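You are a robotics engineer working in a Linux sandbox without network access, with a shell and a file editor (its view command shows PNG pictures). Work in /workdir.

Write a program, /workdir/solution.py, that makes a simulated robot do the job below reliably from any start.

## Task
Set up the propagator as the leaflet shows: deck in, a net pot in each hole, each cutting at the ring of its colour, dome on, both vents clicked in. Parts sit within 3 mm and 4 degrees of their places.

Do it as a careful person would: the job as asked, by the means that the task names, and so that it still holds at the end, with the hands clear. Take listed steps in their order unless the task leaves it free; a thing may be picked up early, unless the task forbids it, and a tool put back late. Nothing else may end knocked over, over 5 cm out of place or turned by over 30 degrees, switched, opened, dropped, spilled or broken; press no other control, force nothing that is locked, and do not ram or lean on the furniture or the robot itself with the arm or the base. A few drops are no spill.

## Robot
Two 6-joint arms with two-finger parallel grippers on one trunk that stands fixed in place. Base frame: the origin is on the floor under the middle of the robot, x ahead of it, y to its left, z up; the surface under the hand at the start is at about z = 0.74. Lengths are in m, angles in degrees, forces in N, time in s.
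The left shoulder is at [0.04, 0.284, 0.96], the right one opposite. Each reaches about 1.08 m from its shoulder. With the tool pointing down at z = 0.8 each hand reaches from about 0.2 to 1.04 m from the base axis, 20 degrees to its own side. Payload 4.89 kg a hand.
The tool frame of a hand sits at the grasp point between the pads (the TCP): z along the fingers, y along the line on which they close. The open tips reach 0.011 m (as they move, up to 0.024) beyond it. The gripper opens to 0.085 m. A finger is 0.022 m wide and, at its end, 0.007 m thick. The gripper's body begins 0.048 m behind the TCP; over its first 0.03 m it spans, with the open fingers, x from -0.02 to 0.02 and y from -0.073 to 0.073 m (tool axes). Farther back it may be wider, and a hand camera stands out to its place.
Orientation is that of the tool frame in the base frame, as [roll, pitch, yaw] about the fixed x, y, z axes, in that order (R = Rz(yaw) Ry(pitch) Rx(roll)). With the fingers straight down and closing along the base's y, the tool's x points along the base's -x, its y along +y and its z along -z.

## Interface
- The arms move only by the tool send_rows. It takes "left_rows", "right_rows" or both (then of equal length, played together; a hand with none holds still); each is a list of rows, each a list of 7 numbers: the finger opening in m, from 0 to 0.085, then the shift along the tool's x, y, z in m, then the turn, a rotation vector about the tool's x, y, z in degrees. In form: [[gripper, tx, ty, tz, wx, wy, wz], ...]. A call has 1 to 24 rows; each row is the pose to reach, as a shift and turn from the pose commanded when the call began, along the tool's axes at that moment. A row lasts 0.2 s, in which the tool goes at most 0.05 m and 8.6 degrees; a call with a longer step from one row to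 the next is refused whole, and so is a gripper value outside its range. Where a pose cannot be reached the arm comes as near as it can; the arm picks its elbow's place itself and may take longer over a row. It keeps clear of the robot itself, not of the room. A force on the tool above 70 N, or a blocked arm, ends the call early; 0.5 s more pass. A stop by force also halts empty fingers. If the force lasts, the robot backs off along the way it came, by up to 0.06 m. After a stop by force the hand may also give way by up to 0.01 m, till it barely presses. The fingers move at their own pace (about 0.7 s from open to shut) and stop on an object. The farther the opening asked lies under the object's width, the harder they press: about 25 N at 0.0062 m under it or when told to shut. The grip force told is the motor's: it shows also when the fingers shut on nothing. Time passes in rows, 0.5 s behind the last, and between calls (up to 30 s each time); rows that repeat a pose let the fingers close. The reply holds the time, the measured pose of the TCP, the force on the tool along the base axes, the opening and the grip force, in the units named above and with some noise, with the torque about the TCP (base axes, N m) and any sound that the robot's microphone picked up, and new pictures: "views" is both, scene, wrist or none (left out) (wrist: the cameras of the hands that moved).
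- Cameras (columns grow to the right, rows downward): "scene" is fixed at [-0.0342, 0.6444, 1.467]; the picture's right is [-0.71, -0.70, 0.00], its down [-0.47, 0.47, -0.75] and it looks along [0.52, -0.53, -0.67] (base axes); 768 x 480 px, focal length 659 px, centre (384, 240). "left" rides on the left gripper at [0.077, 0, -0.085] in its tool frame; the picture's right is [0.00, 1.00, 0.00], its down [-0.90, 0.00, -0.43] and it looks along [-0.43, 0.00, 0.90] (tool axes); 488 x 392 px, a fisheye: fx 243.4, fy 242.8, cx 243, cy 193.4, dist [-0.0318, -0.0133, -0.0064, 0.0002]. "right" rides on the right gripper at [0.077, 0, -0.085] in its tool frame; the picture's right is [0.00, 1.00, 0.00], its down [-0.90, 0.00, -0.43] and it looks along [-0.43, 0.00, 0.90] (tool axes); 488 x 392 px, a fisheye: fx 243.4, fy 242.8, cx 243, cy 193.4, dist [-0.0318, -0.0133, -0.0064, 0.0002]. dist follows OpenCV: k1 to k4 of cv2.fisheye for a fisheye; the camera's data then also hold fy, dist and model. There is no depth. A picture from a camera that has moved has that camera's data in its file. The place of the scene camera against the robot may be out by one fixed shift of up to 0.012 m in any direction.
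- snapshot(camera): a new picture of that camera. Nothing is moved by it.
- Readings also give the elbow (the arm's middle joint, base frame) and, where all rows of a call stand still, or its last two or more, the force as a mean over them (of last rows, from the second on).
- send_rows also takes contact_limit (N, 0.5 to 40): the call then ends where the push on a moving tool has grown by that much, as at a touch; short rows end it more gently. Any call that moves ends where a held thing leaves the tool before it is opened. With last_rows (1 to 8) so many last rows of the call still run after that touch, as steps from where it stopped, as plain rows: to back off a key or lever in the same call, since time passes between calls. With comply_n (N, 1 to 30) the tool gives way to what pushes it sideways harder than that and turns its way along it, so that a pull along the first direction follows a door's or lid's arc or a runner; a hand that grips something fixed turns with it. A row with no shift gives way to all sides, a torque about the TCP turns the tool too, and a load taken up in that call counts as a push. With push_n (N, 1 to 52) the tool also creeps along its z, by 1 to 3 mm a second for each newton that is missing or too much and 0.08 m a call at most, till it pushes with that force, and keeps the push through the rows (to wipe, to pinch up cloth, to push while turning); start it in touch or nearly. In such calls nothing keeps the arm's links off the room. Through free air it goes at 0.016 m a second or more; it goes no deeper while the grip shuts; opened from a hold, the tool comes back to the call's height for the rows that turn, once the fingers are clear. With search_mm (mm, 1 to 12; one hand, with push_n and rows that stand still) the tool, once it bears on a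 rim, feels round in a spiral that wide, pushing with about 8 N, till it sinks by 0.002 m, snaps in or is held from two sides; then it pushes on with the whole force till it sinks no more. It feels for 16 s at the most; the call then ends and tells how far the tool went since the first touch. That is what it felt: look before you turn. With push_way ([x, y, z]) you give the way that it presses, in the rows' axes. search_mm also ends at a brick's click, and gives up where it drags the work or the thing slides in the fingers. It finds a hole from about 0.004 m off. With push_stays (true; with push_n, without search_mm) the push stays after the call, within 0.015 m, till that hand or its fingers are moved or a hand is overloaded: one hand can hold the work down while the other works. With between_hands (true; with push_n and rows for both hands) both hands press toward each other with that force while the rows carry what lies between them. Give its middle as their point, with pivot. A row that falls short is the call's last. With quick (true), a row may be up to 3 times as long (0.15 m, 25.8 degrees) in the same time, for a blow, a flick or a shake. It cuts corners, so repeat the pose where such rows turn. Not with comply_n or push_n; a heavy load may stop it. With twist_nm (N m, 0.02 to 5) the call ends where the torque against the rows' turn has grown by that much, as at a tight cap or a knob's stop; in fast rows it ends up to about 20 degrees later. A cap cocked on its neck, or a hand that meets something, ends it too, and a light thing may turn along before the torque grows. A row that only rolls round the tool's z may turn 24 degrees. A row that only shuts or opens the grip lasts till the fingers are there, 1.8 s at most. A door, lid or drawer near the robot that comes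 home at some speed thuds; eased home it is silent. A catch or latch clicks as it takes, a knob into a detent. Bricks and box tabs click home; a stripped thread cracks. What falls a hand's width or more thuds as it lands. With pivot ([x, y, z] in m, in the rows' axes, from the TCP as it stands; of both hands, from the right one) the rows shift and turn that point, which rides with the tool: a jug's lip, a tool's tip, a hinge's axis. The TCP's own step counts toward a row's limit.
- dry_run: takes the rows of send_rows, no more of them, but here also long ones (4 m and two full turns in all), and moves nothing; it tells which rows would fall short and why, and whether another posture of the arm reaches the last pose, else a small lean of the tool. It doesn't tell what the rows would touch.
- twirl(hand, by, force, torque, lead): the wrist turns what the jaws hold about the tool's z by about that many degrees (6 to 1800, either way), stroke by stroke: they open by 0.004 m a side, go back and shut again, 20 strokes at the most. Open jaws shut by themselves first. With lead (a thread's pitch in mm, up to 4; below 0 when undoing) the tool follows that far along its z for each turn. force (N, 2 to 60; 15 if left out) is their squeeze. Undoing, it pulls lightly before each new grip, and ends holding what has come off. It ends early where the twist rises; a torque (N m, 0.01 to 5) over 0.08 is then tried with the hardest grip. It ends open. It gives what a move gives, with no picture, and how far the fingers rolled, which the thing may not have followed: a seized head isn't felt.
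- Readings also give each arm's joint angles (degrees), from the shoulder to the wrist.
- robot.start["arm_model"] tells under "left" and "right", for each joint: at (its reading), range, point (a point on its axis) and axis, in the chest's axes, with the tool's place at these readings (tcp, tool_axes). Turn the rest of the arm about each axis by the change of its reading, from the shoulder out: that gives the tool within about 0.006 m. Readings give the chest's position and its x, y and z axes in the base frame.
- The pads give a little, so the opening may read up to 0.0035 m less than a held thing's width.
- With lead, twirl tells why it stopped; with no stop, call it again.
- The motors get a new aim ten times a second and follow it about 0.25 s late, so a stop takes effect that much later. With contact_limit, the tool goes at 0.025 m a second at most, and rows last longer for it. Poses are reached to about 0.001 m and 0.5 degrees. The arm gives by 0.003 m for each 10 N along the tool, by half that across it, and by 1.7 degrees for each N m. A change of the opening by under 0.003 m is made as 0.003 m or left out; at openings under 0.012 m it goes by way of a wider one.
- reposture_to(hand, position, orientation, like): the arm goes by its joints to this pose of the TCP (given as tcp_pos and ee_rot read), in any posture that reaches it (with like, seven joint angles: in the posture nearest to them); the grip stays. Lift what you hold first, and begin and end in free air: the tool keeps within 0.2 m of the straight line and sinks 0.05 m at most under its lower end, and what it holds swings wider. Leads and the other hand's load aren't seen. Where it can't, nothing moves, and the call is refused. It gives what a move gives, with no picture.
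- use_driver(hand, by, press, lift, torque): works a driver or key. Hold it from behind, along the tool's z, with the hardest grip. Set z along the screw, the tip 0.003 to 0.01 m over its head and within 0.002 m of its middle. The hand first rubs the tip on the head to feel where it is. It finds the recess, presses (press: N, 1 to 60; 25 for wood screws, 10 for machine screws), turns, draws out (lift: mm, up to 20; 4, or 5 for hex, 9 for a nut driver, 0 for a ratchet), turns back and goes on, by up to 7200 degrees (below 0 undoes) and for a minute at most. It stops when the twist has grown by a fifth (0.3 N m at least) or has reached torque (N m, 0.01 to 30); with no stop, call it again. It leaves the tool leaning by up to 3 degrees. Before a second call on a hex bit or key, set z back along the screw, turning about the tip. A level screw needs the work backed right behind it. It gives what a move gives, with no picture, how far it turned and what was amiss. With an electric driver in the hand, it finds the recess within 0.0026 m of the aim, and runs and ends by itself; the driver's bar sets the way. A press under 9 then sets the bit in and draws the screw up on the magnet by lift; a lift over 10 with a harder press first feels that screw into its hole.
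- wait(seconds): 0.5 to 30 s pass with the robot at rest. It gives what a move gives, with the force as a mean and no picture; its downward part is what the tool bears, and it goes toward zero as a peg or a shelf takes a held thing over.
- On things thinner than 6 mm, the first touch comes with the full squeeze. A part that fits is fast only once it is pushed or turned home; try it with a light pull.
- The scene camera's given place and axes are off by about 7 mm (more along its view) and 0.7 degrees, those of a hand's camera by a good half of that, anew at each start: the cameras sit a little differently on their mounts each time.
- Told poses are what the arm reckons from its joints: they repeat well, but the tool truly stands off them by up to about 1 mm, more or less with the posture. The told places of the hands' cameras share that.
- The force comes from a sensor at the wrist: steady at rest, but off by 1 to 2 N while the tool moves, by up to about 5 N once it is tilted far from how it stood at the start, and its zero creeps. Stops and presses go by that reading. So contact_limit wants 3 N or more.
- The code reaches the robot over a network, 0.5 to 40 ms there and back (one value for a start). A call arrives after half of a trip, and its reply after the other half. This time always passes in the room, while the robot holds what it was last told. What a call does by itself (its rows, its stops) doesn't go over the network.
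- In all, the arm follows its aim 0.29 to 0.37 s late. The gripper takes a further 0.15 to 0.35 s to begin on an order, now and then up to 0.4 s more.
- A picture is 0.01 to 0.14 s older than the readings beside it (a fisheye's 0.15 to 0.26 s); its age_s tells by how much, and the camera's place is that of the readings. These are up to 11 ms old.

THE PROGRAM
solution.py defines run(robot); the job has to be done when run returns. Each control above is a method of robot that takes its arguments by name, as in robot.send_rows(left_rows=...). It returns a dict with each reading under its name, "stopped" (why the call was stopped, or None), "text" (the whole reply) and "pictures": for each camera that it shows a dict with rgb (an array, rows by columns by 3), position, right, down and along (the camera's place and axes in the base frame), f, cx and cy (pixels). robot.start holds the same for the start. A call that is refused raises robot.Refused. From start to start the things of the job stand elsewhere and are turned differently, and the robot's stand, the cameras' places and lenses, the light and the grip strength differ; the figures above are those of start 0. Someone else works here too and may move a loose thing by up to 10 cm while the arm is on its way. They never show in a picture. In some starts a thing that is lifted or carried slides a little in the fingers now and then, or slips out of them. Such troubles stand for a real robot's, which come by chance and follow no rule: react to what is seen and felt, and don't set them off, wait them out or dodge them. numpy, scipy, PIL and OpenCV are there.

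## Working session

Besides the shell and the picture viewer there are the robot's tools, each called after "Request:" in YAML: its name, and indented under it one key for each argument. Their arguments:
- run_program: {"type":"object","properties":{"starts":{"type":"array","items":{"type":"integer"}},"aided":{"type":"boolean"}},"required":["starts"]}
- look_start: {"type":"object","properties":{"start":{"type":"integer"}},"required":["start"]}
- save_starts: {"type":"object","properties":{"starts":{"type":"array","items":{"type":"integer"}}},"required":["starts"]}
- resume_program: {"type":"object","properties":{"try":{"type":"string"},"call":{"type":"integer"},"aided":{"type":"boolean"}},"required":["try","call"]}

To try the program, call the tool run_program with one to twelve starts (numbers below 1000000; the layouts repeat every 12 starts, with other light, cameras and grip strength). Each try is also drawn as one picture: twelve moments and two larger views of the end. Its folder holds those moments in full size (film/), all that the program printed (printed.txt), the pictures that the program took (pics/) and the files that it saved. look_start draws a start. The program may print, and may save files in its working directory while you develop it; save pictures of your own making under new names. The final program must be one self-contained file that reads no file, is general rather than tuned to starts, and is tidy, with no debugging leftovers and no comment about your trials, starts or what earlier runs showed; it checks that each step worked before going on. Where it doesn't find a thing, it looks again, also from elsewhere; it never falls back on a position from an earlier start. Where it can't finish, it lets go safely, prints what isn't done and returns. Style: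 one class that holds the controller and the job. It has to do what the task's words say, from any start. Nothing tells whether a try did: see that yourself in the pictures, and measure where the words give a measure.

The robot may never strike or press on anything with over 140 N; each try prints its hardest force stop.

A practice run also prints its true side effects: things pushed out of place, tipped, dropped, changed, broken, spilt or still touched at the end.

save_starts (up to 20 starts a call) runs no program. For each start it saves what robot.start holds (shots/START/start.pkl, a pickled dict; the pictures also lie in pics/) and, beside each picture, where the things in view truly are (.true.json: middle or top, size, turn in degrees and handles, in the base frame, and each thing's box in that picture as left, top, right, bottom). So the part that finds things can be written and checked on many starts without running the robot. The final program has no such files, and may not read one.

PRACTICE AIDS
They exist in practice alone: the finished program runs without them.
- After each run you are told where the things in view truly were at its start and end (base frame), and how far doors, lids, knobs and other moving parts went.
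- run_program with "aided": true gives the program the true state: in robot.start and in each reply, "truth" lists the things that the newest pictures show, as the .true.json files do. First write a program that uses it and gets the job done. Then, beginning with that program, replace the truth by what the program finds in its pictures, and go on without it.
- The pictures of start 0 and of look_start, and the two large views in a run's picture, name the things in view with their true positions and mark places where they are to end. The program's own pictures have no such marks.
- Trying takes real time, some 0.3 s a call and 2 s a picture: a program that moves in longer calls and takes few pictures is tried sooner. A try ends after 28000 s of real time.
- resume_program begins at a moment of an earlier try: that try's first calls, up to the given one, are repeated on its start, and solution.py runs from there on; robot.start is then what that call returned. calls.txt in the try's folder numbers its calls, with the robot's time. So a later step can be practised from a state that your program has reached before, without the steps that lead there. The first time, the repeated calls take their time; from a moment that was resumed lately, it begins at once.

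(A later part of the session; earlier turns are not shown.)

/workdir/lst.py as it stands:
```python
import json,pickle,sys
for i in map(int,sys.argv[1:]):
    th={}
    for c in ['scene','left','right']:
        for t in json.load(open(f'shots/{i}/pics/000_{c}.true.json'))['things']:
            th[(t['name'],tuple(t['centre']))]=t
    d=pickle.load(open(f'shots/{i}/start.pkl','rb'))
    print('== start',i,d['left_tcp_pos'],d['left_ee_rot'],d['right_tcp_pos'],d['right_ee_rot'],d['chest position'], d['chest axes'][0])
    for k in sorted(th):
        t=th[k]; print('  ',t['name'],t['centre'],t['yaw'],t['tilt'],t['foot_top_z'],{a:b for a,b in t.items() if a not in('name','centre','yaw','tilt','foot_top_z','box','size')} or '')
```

```bash
cd /workdir; ls; ls dev; cat dev/p1_geom.py; cat dev/p3_arm.py; cat dev/harness.py; cat dev/g1.py
```

```text
dev
lst.py
pics
runs
shots
solution.py
start0
c1.py
c2.py
e1.py
e2.py
e3.py
e4.py
e5.py
e6.py
g1.py
harness.py
leaf.py
lm.py
mont.py
off0.pkl
off0b.pkl
p1_geom.py
p3_arm.py
vis.py
xlib.py
"""Sets up a propagator: deck, net pots, cuttings, dome and vents, in the leaflet's order.

The hand cameras are calibrated on the deck's rings. Parts are found by colour, and their poses
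by fitting their outlines. Every grasp is checked against a model of the hand and of the things
round it, and every step is checked by sight or feel and tried again if it did not work.
Lengths are in m and angles in degrees. A part's frame has its origin in the middle of its
foot, z up and x along its long side.
"""
from types import SimpleNamespace as Record

import cv2
import numpy as np
from scipy.spatial.transform import Rotation

UP = np.array([0.0, 0.0, 1.0])
DOWN = np.diag([-1.0, 1.0, -1.0])
HANDS = ("left", "right")


# ---------------------------------------------------------------- geometry

def turn(yaw, tilt=0.0, roll=0.0):
    return Rotation.from_euler("ZYX", [yaw, tilt, roll], degrees=True).as_matrix()


def angles(R):
    """The yaw, tilt and roll of turn()."""
    return np.degrees([np.arctan2(R[1, 0], R[0, 0]), -np.arcsin(np.clip(R[2, 0], -1, 1)),
                       np.arctan2(R[2, 1], R[2, 2])])


def tool(yaw, tilt=0.0):
    """Tool axes with level jaws. A positive tilt raises the camera's side of the hand."""
    return turn(yaw, tilt) @ DOWN


def about(vector):
    """The rotation by a rotation vector in radians."""
    return cv2.Rodrigues(np.asarray(vector, float))[0]


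def wrap(angle, period=360.0):
    return (angle + period / 2) % period - period / 2


def unit(v):
    return v / (np.linalg.norm(v, axis=-1, keepdims=True) + 1e-12)


def lean(R):
    """How far a part's axis is from upright."""
    return float(np.degrees(np.arccos(np.clip(R[2, 2], -1, 1))))


def apart(a, b):
    """The distance of two places, seen from above."""
    return float(np.hypot(*(np.asarray(a)[:2] - np.asarray(b)[:2])))


def ramp(value, none, full):
    return np.clip((value - none) / (full - none), 0.0, 1.0)


def circle(radius, z, x=0.0, y=0.0, count=32):
    a = np.arange(count) * 2 * np.pi / count
    return np.stack([x + radius * np.cos(a), y + radius * np.sin(a), np.full(count, z)], 1)


def oblong(half_x, half_y, z, corner):
    """A rectangle with rounded corners."""
    a = np.radians(np.repeat([0, 90, 180, 270], 4) + np.tile([0, 30, 60, 90], 4))
    sx, sy = np.repeat([1, -1, -1, 1], 4), np.repeat([1, 1, -1, -1], 4)
    return np.stack([sx * (half_x - corner) + corner * np.cos(a),
                     sy * (half_y - corner) + corner * np.sin(a), np.full(16, z)], 1)
class Trouble(Exception):
    """A step went wrong; it may be tried again."""


class Propagator:
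    """The controller and the job."""

    def __init__(self, robot):
        self.robot = robot
        self.reading = robot.start
        self.opening = {hand: OPEN for hand in HANDS}
        self.mount = {hand: np.zeros(6) for hand in HANDS}

    # ------------------------------------------------------------ arms

    def pose(self, hand):
        return (np.array(self.reading[hand + "_tcp_pos"], float),
                Rotation.from_euler("xyz", self.reading[hand + "_ee_rot"], degrees=True).as_matrix())

    def links(self, hand, joints):
        """Points on the joints' axes, those axes, and the tool's pose, at these joint angles."""
        model = self.robot.start["arm_model"][hand]
        R, shift = np.eye(3), np.array(self.reading["chest position"], float)
        points, axes = [], []
        for angle, zero, point, axis in zip(joints, model["at"], model["point"], model["axis"]):
            points.append(R @ point + shift)
            axes.append(R @ axis)
            R = R @ about(np.radians(angle - zero) * np.array(axis))
            shift = points[-1] - R @ point
        return np.array(points), np.array(axes), R @ model["tcp"] + shift, R @ np.array(model["tool_axes"]).T

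    def posture(self, hand, p, R):
        """Joint angles for a tool pose, well inside their ranges, or None."""
        model = self.robot.start["arm_model"][hand]
        joints = np.array(model["at"], float)
        yaw, tilt, roll = angles(R @ DOWN)
        for share in (0.25, 0.5, 0.75) + (1.0,) * 12:
            points, axes, at, facing = self.links(hand, joints)
            goal = turn(yaw * share, tilt * share, roll) @ DOWN
            error = np.r_[p - at, 0.3 * cv2.Rodrigues(goal @ facing.T)[0].ravel()]
            if share == 1.0 and np.linalg.norm(error) < 0.001:
                low, high = np.array(model["range"], float).T
                inside = (low == high) | ((joints > low + 10) & (joints < high - 10))
                return joints if inside.all() and 30 < joints[5] < 150 else None
            J = np.hstack([np.cross(axes, at - points), 0.3 * axes]).T
            step = np.degrees(J.T @ np.linalg.solve(J @ J.T + 1e-4 * np.eye(6), error))
            joints += step * min(1.0, 45 / (np.abs(step).max() + 1e-9))
        return None

    def send(self, hand, rows, **options):
        self.reading = self.robot.send_rows(**{hand + "_rows": np.asarray(rows, float).tolist()}, **options)
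        return self.reading["stopped"]

    def move(self, hand, p, R=None, opening=None, step=0.045, rest=0, **options):
        """Goes straight to a pose, never turning the wrist through its end; tells why it stopped, if it did."""
        self.opening[hand] = self.opening[hand] if opening is None else opening
        R = self.pose(hand)[1] if R is None else R
        while True:
            here, facing = self.pose(hand)
            first, last = angles(facing @ DOWN), angles(R @ DOWN)
            count = int(max(np.linalg.norm(p - here) / step, np.linalg.norm(last - first) / 7.5)) + 1
            shares = np.r_[np.arange(1, count + 1) / count, np.ones(rest)]
            rows = [[self.opening[hand], *((p - here) * s @ facing),
                     *Rotation.from_matrix(facing.T @ turn(*(first + (last - first) * s)) @ DOWN).as_rotvec(degrees=True)]
                    for s in shares]
            if len(rows) <= 24:
                return self.send(hand, rows, **options)
            stopped = self.send(hand, rows[:20], **{k: v for k, v in options.items() if k != "views"})
            if stopped or np.linalg.norm(self.pose(hand)[0] - here - (p - here) * shares[19]) > 0.02:
                return stopped or "the pose is out of reach"

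    def grip(self, hand, opening):
        self.opening[hand] = opening
        self.send(hand, [[opening, 0, 0, 0, 0, 0, 0]])
        return self.reading[hand + "_gripper_width"]


# ==== DEV HARNESS ====
import pickle as _pk, time as _tm
class _Proxy:
    def __init__(s, r):
        s._r = r; s.start = r.start; s.Refused = r.Refused; s.n = 0; s.truth = r.start.get('truth')
        s.f = open('log.pkl', 'wb'); s._log('start', {}, r.start)
    def _log(s, name, kw, d):
        e = {k: v for k, v in d.items() if k != 'pictures'}
        e['pictures'] = {c: {k: (cv2.imencode('.png', np.ascontiguousarray(v))[1] if k == 'rgb' else v) for k, v in p.items()} for c, p in d.get('pictures', {}).items()}
        _pk.dump((name, kw, e), s.f); s.f.flush()
    def __getattr__(s, name):
        fn = getattr(s._r, name)
        def call(**kw):
            d = fn(**kw); s.n += 1; s._log(name, kw, d)
            if d.get('truth'): s.truth = d['truth']
            if d.get('stopped') and 'as much as was asked' not in d['stopped']: print('   [call %d] STOPPED %s' % (s.n, d['stopped']))
            if d.get('heard'): print('   [call %d] heard %s' % (s.n, d['heard']))
            return d
        return call
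OPEN=0.085
def run(robot):
    robot=_Proxy(robot); c=Propagator(robot)
    T={t['name']:np.array(t['centre']) for t in robot.start['truth']}
    B=T['green propagator base']; D=T['grey cell deck']; H=T['clear propagator dome']
    def look(h,t,d,yaw,tilt):
        R=tool(yaw,tilt); p=np.array(t)-R@np.array([-0.43,0,0.903])*d-R@np.array([0.077,0,-0.085])
        q=c.posture(h,p,R)
        if q is None: print('unreachable',h,p,yaw,tilt); return
        s=c.move(h,p,R,rest=2,views='wrist')
        print(h,np.round((c.pose(h)[0]-p)*1000,1),np.abs(q-c.reading[h+'_joint angles']).max().round(1),s)
    c.move('left',np.array([0.45,0.5,1.1]),tool(0))
    for yaw,tilt,d in((0,15,0.33),(-80,25,0.27),(-40,-15,0.29),(40,30,0.27),(100,0,0.27)):
        look('right',[D[0],D[1],0.754],d,yaw,tilt)
    look('right',[B[0],B[1],0.806],0.24,90,15); look('right',[B[0],B[1],0.806],0.24,0,15)
    for dy in(-0.03,-0.17,-0.31,-0.45): look('right',[B[0]-0.13,B[1]+dy,0.75],0.30,0,10)
    c.move('right',np.array([0.45,-0.5,1.1]),tool(0))
    for dy in(0.0,0.14,0.28,0.42): look('left',[B[0]-0.13,B[1]+dy,0.75],0.30,0,10)
    look('left',[H[0],H[1],0.86],0.2,0,10); look('left',[H[0],H[1],0.86],0.2,-90,10)
```

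```bash
cd /workdir; cat dev/vis.py; python lst.py 0 3 | head -80
```

```text
import numpy as np, cv2, pickle
from scipy.spatial.transform import Rotation as Rot
from scipy.optimize import least_squares
class V:
    def __init__(s,pic,off=None):
        s.pic=pic; s.rgb=np.asarray(pic['rgb']); s.p0=np.array(pic['position'],float)
        A=np.array([pic['right'],pic['down'],pic['along']],float).T
        u,_,vt=np.linalg.svd(A); s.R0=u@vt
        s.fx=pic['f']; s.fy=pic.get('fy',s.fx); s.cx=pic['cx']; s.cy=pic['cy']; s.k=np.array(pic['dist']) if 'dist' in pic else None
        s.set(np.zeros(6) if off is None else off)
    def set(s,off):
        s.p=s.p0+s.R0@off[:3]; s.R=s.R0@Rot.from_rotvec(off[3:6]).as_matrix()
        s.ex=np.zeros(4); s.ex[:len(off)-6]=off[6:]
    def proj(s,P):
        c=(np.asarray(P)-s.p)@s.R
        if s.k is None: return np.stack([s.cx+s.fx*c[...,0]/c[...,2],s.cy+s.fy*c[...,1]/c[...,2]],-1)
        r=np.hypot(c[...,0],c[...,1])+1e-12; t=np.arctan2(r,c[...,2]); t2=t*t
        d=t*(1+t2*(s.k[0]+s.ex[3]+t2*(s.k[1]+t2*(s.k[2]+t2*s.k[3]))))/r*(1+s.ex[0])
        return np.stack([s.cx+s.ex[1]+s.fx*d*c[...,0],s.cy+s.ex[2]+s.fy*d*c[...,1]],-1)
    def ray(s,uv):
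        uv=np.asarray(uv,float); x=(uv[...,0]-s.cx-s.ex[1])/s.fx/(1+s.ex[0]); y=(uv[...,1]-s.cy-s.ex[2])/s.fy/(1+s.ex[0])
        if s.k is None: d=np.stack([x,y,np.ones_like(x)],-1); d/=np.linalg.norm(d,axis=-1,keepdims=True); return d@s.R.T
        td=np.hypot(x,y)+1e-12; t=td.copy()
        for _ in range(8):
            t2=t*t; t=td/(1+t2*(s.k[0]+s.ex[3]+t2*(s.k[1]+t2*(s.k[2]+t2*s.k[3]))))
        return np.stack([x/td*np.sin(t),y/td*np.sin(t),np.cos(t)],-1)@s.R.T
    def onz(s,uv,z):
        d=s.ray(uv); return s.p+d*((z-s.p[2])/d[...,2])[...,None]
    def plane(s,o,a,b,ha,hb,res):
        A,B=np.meshgrid(np.arange(-ha,ha+1e-9,res),np.arange(-hb,hb+1e-9,res))
        uv=s.proj(np.array(o)+A[...,None]*np.array(a)+B[...,None]*np.array(b)).astype(np.float32)
        return cv2.remap(s.rgb,uv[...,0],uv[...,1],cv2.INTER_CUBIC)
def load(path): return pickle.load(open(path,'rb'))
def tri(vs,uvs):
    A=np.zeros((3,3));b=np.zeros(3)
    for v,uv in zip(vs,uvs):
        d=v.ray(np.array(uv,float)); M=np.eye(3)-np.outer(d,d); A+=M; b+=M@v.p
    return np.linalg.solve(A,b)
def calib(vs,n=6,verbose=True):
    sift=cv2.SIFT_create(contrastThreshold=0.015); F=[]
    for v in vs:
        g=cv2.cvtColor(v.rgb,cv2.COLOR_RGB2GRAY); m=np.zeros(g.shape,np.uint8); cv2.circle(m,(243,193),225,255,-1); m[228:]=0; m[228:335,175:312]=255
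        g2=cv2.resize(g,None,fx=2,fy=2,interpolation=cv2.INTER_CUBIC); m2=cv2.resize(m,None,fx=2,fy=2)
        k,d=sift.detectAndCompute(g2,m2); F.append((np.array([(p.pt[0]-0.25,p.pt[1]-0.25) for p in k])/2-0.25,d))
    M=[]
    for i in range(len(vs)):
        for j in range(i):
            if np.linalg.norm(vs[i].p-vs[j].p)<0.03: continue
            ms=[a for a,b in cv2.BFMatcher().knnMatch(F[i][1],F[j][1],k=2) if a.distance<0.75*b.distance]
            if ms: M.append((i,j,F[i][0][[a.queryIdx for a in ms]],F[j][0][[a.trainIdx for a in ms]]))
    I=np.concatenate([[i]*len(a) for i,j,a,b in M]); J=np.concatenate([[j]*len(a) for i,j,a,b in M])
    UA=np.concatenate([a for i,j,a,b in M]); UB=np.concatenate([b for i,j,a,b in M])
    def res(o):
        da=np.zeros((len(I),3)); db=da.copy()
        for k,v in enumerate(vs):
            v.set(o); da[I==k]=v.ray(UA[I==k]); db[J==k]=v.ray(UB[J==k])
        P=np.array([v.p for v in vs]); t=P[J]-P[I]
        na,nb=np.cross(t,da),np.cross(t,db)
        return (na*db).sum(1)/np.sqrt((na**2).sum(1)+(nb**2).sum(1))*243
    o=gn(res,np.zeros(n),np.array([1e-3]*3+[3e-3]*3+[3e-3,1,1,3e-3])[:n]*0.01,(4,3,2,1,1,0.5,0.5,.4,.4,.4))
    e=res(o)
    if verbose: print(len(e),'inl',(abs(e)<1).sum(),'med',np.median(abs(e)).round(3),'t mm',(o[:3]*1e3).round(2),'r deg',np.degrees(o[3:6]).round(2),o[6:].round(4),flush=True)
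    return o
def gn(res,o,h,scales):
    o=np.array(o,float)
    for c in scales:
        e=res(o); Jm=np.stack([(res(o+np.eye(len(o))[k]*h[k])-e) for k in range(len(o))],1)
        w=1/(1+(e/c)**2)**2
        H=Jm.T@(Jm*w[:,None]); o=o-np.linalg.solve(H+1e-9*np.eye(len(o))*np.trace(H)/len(o),Jm.T@(w*e))*h
    return o
def hits(v,P,T,reach,minmag=6):
    if not hasattr(v,'img'): v.img=cv2.GaussianBlur(v.rgb.astype(np.float32),(0,0),0.6)
    uv=v.proj(P); t=v.proj(P+T*1e-4)-uv; t/=np.linalg.norm(t,axis=1,keepdims=True); n=np.stack([-t[:,1],t[:,0]],1)
    s=np.arange(-reach-1,reach+1.01,0.25)
    pr=0
    for a in(-1,0,1):
        q=(uv[:,None]+a*t[:,None]+n[:,None]*s[None,:,None]).astype(np.float32)
        pr=pr+cv2.remap(v.img,q[...,0],q[...,1],cv2.INTER_CUBIC)/3
    g=np.linalg.norm(pr[:,6:]-pr[:,:-6],axis=2); s=s[3:-3]
    k=np.clip(g.argmax(1),1,len(s)-2); i=np.arange(len(k))
    a,b,c=g[i,k-1],g[i,k],g[i,k+1]; d=s[k]+0.25*np.clip(0.5*(a-c)/(a-2*b+c-1e-9),-1,1)
    ok=(b>minmag)&(k>1)&(k<len(s)-2)&(np.hypot(uv[:,0]-243,uv[:,1]-193)<232)&(uv[:,1]>4)&((uv[:,1]<228)|((uv[:,1]<335)&(uv[:,0]>170)&(uv[:,0]<312)))
    return uv+n*d[:,None],n,ok
def efit(vs,model,o,h,reaches=(5,3,2,1.5,1.5),minmag=6):
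    """model(o)->(P,T) or per view via model(o,v); may set view offsets"""
    for r in reaches:
        H=[hits(v,*model(o,v),r,minmag) for v in vs]
        def res(o): return np.concatenate([((v.proj(model(o,v)[0])-u)*n).sum(1)[ok] for v,(u,n,ok) in zip(vs,H)])
        o=gn(res,o,h,(r*0.6,r*0.3))
    e=res(o); per=[np.median(abs(((v.proj(model(o,v)[0])-u)*n).sum(1)[ok])).round(2) for v,(u,n,ok) in zip(vs,H) if ok.any()]
    return o,e,per
def circ(c,r,n=36):
    a=np.arange(n)*2*np.pi/n; return np.array(c)+r*np.stack([np.cos(a),np.sin(a),0*a],1),np.stack([-np.sin(a),np.cos(a),0*a],1)
def rect(ha,hb,z,n=20,m=0.008):
    P=[];T=[]
    for s in(-1,1):
        for u in np.linspace(-ha+m,ha-m,n): P.append([u,s*hb,z]);T.append([-s,0,0])
        for u in np.linspace(-hb+m,hb-m,n): P.append([s*ha,u,z]);T.append([0,s,0])
    return np.array(P,float),np.array(T,float)
def Rz(a): return Rot.from_euler('z',a).as_matrix()
def draw(v,P,scale=3,half=None,col=(255,0,0)):
    uv=v.proj(P); c=uv.mean(0); half=half or int(abs(uv-c).max()*1.25)
    M=np.array([[scale,0,scale*(half-c[0])],[0,scale,scale*(half-c[1])]])
    im=cv2.warpAffine(v.rgb,M,(int(2*half*scale),)*2,flags=cv2.INTER_CUBIC)
    for u in uv@M[:,:2].T+M[:,2]: cv2.circle(im,(int(u[0]*16),int(u[1]*16)),12,col,-1,cv2.LINE_AA,4)
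    return im
== start 0 [0.5174, 0.2164, 1.0989] [-180.0, 0.1, -180.0] [0.5391, -0.1518, 1.077] [-179.9, 0.0, -179.9] [0.0001, -0.0, 0.96] [1.0, 0.0, 0.0]
   black net pot [0.372, 0.397, 0.768] 83.0 0 [0.749, 0.788] 
   black net pot [0.384, 0.18, 0.768] 91.0 0 [0.749, 0.788] 
   black net pot [0.435, 0.11, 0.768] -90.0 0 [0.749, 0.788] 
   black net pot [0.435, 0.299, 0.768] -90.0 0 [0.749, 0.788] 
   black net pot [0.479, 0.241, 0.768] -88.0 0 [0.749, 0.788] 
   black net pot [0.507, 0.5, 0.758] -10.0 80 [0.725, 0.79] 
   clear propagator dome [0.595, 0.305, 0.809] -90.0 0 [0.749, 0.869] 
   green propagator base [0.59, 0.04, 0.777] -90.0 0 [0.749, 0.806] 
   grey cell deck [0.595, -0.225, 0.762] -90.0 0 [0.749, 0.776] 
   lime cutting [0.404, -0.374, 0.801] -53.0 0 [0.749, 0.853] 
   lime cutting [0.47, -0.146, 0.801] 83.0 0 [0.749, 0.853] 
   marbled cutting [0.374, -0.035, 0.801] -93.0 0 [0.749, 0.853] 
   marbled cutting [0.398, -0.219, 0.801] 133.0 0 [0.749, 0.853] 
   orange air vent [0.46, 0.042, 0.758] -90.0 0 [0.749, 0.768] 
   purple cutting [0.381, -0.288, 0.801] -73.0 0 [0.749, 0.853] 
   purple cutting [0.435, -0.089, 0.801] 0.0 0 [0.749, 0.853] 
== start 3 [0.6124, 0.1503, 1.0636] [-180.0, 0.0, -179.9] [0.6232, -0.3612, 1.1049] [-179.8, 0.1, -179.9] [-0.0, 0.0, 0.96] [1.0, 0.0004, 0.0]
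   black net pot [0.281, 0.167, 0.756] -80.0 85 [0.725, 0.788] 
   black net pot [0.342, 0.264, 0.768] -12.0 0 [0.749, 0.788] 
   black net pot [0.385, 0.06, 0.768] -90.0 0 [0.749, 0.788] 
   black net pot [0.394, 0.146, 0.768] -61.0 0 [0.749, 0.788] 
   black net pot [0.429, 0.232, 0.768] 71.0 0 [0.749, 0.788] 
   black net pot [0.471, 0.384, 0.768] -151.0 0 [0.749, 0.788] 
   clear propagator dome [0.575, 0.223, 0.809] -117.0 0 [0.749, 0.869] 
   green propagator base [0.54, -0.01, 0.777] -90.0 0 [0.749, 0.806] 
   grey cell deck [0.545, -0.275, 0.762] -90.0 0 [0.749, 0.776] 
   lime cutting [0.385, -0.395, 0.801] 0.0 0 [0.749, 0.853] 
   lime cutting [0.442, -0.228, 0.801] 83.0 0 [0.749, 0.853] 
   marbled cutting [0.349, -0.064, 0.801] -64.0 0 [0.749, 0.853] 
   marbled cutting [0.385, -0.267, 0.801] 0.0 0 [0.749, 0.853] 
   orange air vent [0.41, -0.008, 0.758] -90.0 0 [0.749, 0.768] 
   purple cutting [0.333, -0.336, 0.801] 174.0 0 [0.749, 0.853] 
   purple cutting [0.419, -0.139, 0.801] -165.0 0 [0.749, 0.853] 
```

View /workdir/start0/pics/000_scene.png

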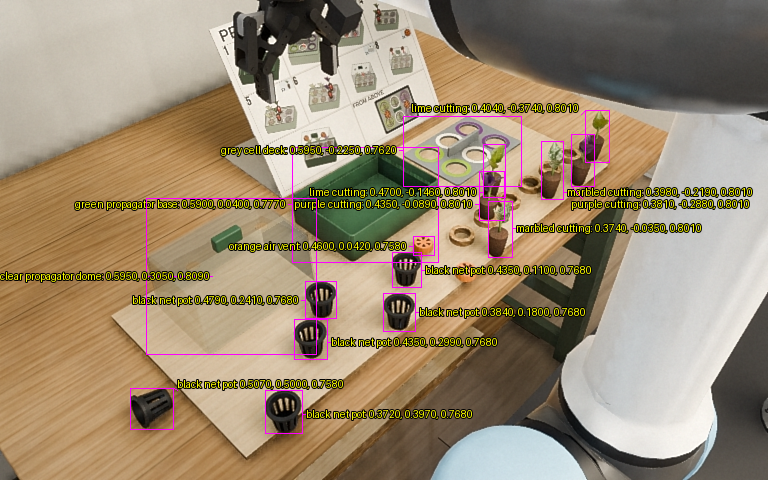

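```bash
cd /workdir; cat dev/mont.py dev/lm.py; ls runs; cat > dev/data.py <<'EOF'
import pickle, cv2, numpy as np
def load(path):
    out=[]
    with open(path,'rb') as f:
        while True:
            try: name,kw,e=pickle.load(f)
            except EOFError: break
            for p in e.get('pictures',{}).values(): p['rgb']=cv2.imdecode(p['rgb'],1)
            out.append((name,kw,e))
    return out
def montage(ims,cols,path,scale=1.0):
    ims=[np.asarray(i) for i in ims]; ims=[np.stack([i]*3,-1) if i.ndim==2 else i for i in ims]
    h=max(i.shape[0] for i in ims); w=max(i.shape[1] for i in ims); rows=(len(ims)+cols-1)//cols
    M=np.zeros((rows*h,cols*w,3),np.uint8)
    for k,i in enumerate(ims): M[k//cols*h:k//cols*h+i.shape[0],k%cols*w:k%cols*w+i.shape[1]]=np.clip(i,0,255)
    if scale!=1: M=cv2.resize(M,None,fx=scale,fy=scale,interpolation=cv2.INTER_AREA if scale<1 else cv2.INTER_CUBIC)
    cv2.imwrite(path,M[...,::-1])
EOF
cd dev; python - <<'EOF'
from data import *
L=load('../runs/010_start13/log.pkl')
print(L[3][2].keys()); print({k:v for k,v in L[3][2]['pictures']['right'].items() if k!='rgb'})
print(L[0][2]['truth'][0]); print(L[0][2]['arm_model']['left'])
P=[p for n,k,e in L[1:] for p in e['pictures'].values()]
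print(len(P))
montage([p['rgb'] for p in P][:16],4,'/tmp/m.png',0.9)
EOF
```

```text
import sys,glob
from PIL import Image,ImageDraw
def mont(files,out,cols=3,scale=1.0,crop=None):
    ims=[Image.open(f).convert('RGB') for f in files]
    if crop: ims=[i.crop(crop) for i in ims]
    ims=[i.resize((int(i.width*scale),int(i.height*scale)),Image.BICUBIC) for i in ims]
    W=max(i.width for i in ims);H=max(i.height for i in ims)
    m=Image.new('RGB',(W*cols,H*((len(ims)+cols-1)//cols)))
    for j,i in enumerate(ims):
        ImageDraw.Draw(i).text((3,3),files[j].split('/')[-1],fill=(255,255,0))
        m.paste(i,((j%cols)*W,(j//cols)*H))
    m.save(out)
if __name__=='__main__':
    mont(sys.argv[4:],sys.argv[1],int(sys.argv[2]),float(sys.argv[3]))
import sys,pickle,numpy as np,cv2
L=pickle.load(open(sys.argv[1]+'/log.pkl','rb')); cols=int(sys.argv[2]); sc=float(sys.argv[3]); x0,y0,x1,y1=map(int,sys.argv[4].split(','))
ims=[]
for i in sys.argv[5:]:
    l=L[int(i)-1]; im=cv2.resize(np.ascontiguousarray(l['pic']['rgb'][y0:y1,x0:x1,::-1]),None,fx=sc,fy=sc,interpolation=cv2.INTER_CUBIC)
    cv2.putText(im,f"{i} {l['name']}",(4,14),0,0.5,(0,255,255),1); ims.append(im)
while len(ims)%cols: ims.append(ims[0]*0)
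cv2.imwrite('pics/a.png',np.vstack([np.hstack(ims[i:i+cols]) for i in range(0,len(ims),cols)]))
002_start6
003_start0
004_start0
005_start0
006_start0
007_start0
008_start0
009_start0
010_start12
010_start13
010_start14
010_start15
010_start16
010_start17
010_start18
010_start19
010_start20
010_start21
010_start22
010_start23
dict_keys(['stopped', 'text', 'time_s', 'left_tcp_pos', 'left_ee_rot', 'left_wrist_force', 'left_mean force', 'left_torque', 'left_gripper_width', 'left_finger_force', 'left_joint angles', 'left_elbow', 'right_tcp_pos', 'right_ee_rot', 'right_wrist_force', 'right_mean force', 'right_torque', 'right_gripper_width', 'right_finger_force', 'right_joint angles', 'right_elbow', "right joints allow a turn about the tool's z of", 'chest position', 'chest axes', 'truth', 'pictures'])
{'position': array([ 0.5454, -0.1737,  1.0241]), 'right': array([ 0.9857,  0.169 , -0.0025]), 'down': array([ 0.169 , -0.9855,  0.0086]), 'along': array([-9.0e-04, -8.8e-03, -1.0e+00]), 'f': 243.4, 'cx': 243.0, 'cy': 193.4, 'fy': 242.8, 'dist': array([-0.0318, -0.0133, -0.0064,  0.0002]), 'model': 'fisheye', 'age_s': 0.18}
{'name': 'green propagator base', 'centre': [0.54, 0.09, 0.777], 'size': [0.205, 0.145, 0.057], 'yaw': -90.0, 'tilt': 0, 'foot_top_z': [0.749, 0.806]}
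{'at': [-13.95, -3.44, 0.0, 99.09, 95.65, 89.99, -13.97], 'range': [[-170.0, 170.0], [-95.0, 112.0], [0.0, 0.0], [2.0, 164.0], [-66.0, 273.0], [-170.0, 170.0], [-175.0, 175.0]], 'point': [[0.06, 0.42, 0.0], [0.0933, 0.2861, 0.0], [0.0933, 0.2861, 0.0], [0.0369, 0.4071, 0.4242], [0.4155, 0.5011, 0.3857], [0.4461, 0.3778, 0.3857], [0.5432, 0.4019, 0.2857]], 'axis': [[0.0, 0.0, -1.0], [-0.241, 0.9705, 0.0], [0.0, 0.0, 0.0], [-0.241, 0.9705, 0.0], [0.241, -0.9705, 0.0], [0.9705, 0.241, 0.0], [0.0, 0.0002, 1.0]], 'slides': [False, False, False, False, False, False, False], 'tcp': [0.5432, 0.4019, 0.1436], 'tool_axes': [[-1.0, 0.0004, 0.0], [0.0004, 1.0, -0.0002], [0.0, -0.0002, -1.0]]}
17
```

View /tmp/m.png

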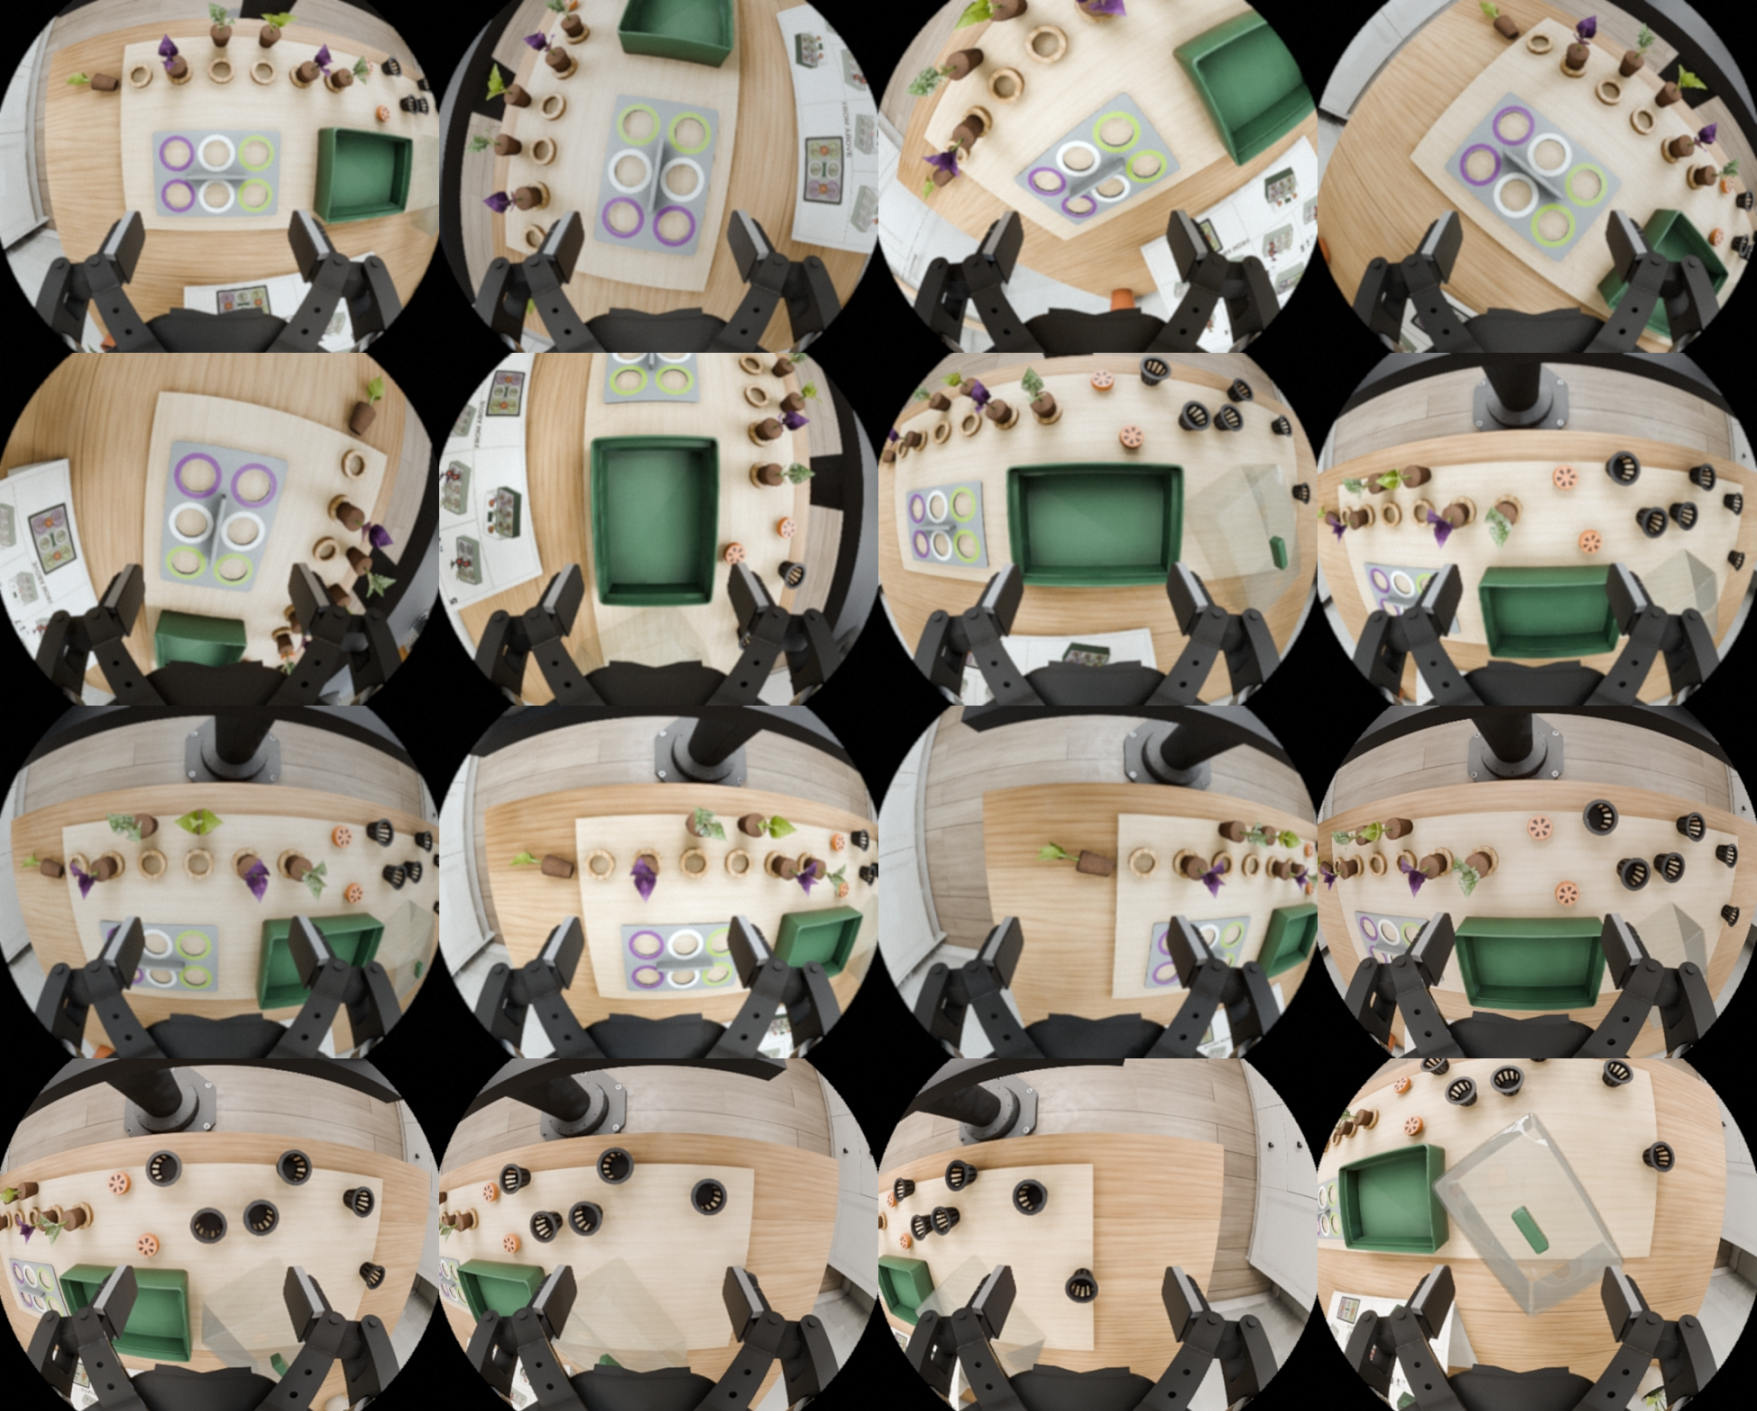

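```bash
cd /workdir/dev; python - <<'EOF'
from data import *
import pickle
D={}
for s in range(12,24):
    L=load(f'../runs/010_start{s}/log.pkl')
    T={}
    for n,k,e in L:
        for t in e.get('truth') or []: T[(t['name'],tuple(np.round(t['centre'],2)))]=t
    D[s]=dict(start=L[0][2],truth=list(T.values()),pics=[(c,p,e) for n,k,e in L[1:] for c,p in e['pictures'].items()])
    for c,p,e in D[s]['pics']: pass
    D[s]['pics']=[(c,p,{k:v for k,v in e.items() if k not in('pictures','truth','text')}) for c,p,e in D[s]['pics']]
    print(s,len(T),end='; ')
pickle.dump(D,open('/tmp/D.pkl','wb'))
montage([D[s]['pics'][i][1]['rgb'][60:290,20:468] for s in D for i in (8,12)],4,'/tmp/m.png',1.0)
EOF
```

```text
12 16; 13 16; 14 16; 15 16; 16 16; 17 16; 18 16; 19 16; 20 16; 21 16; 22 16; 23 16; 
```

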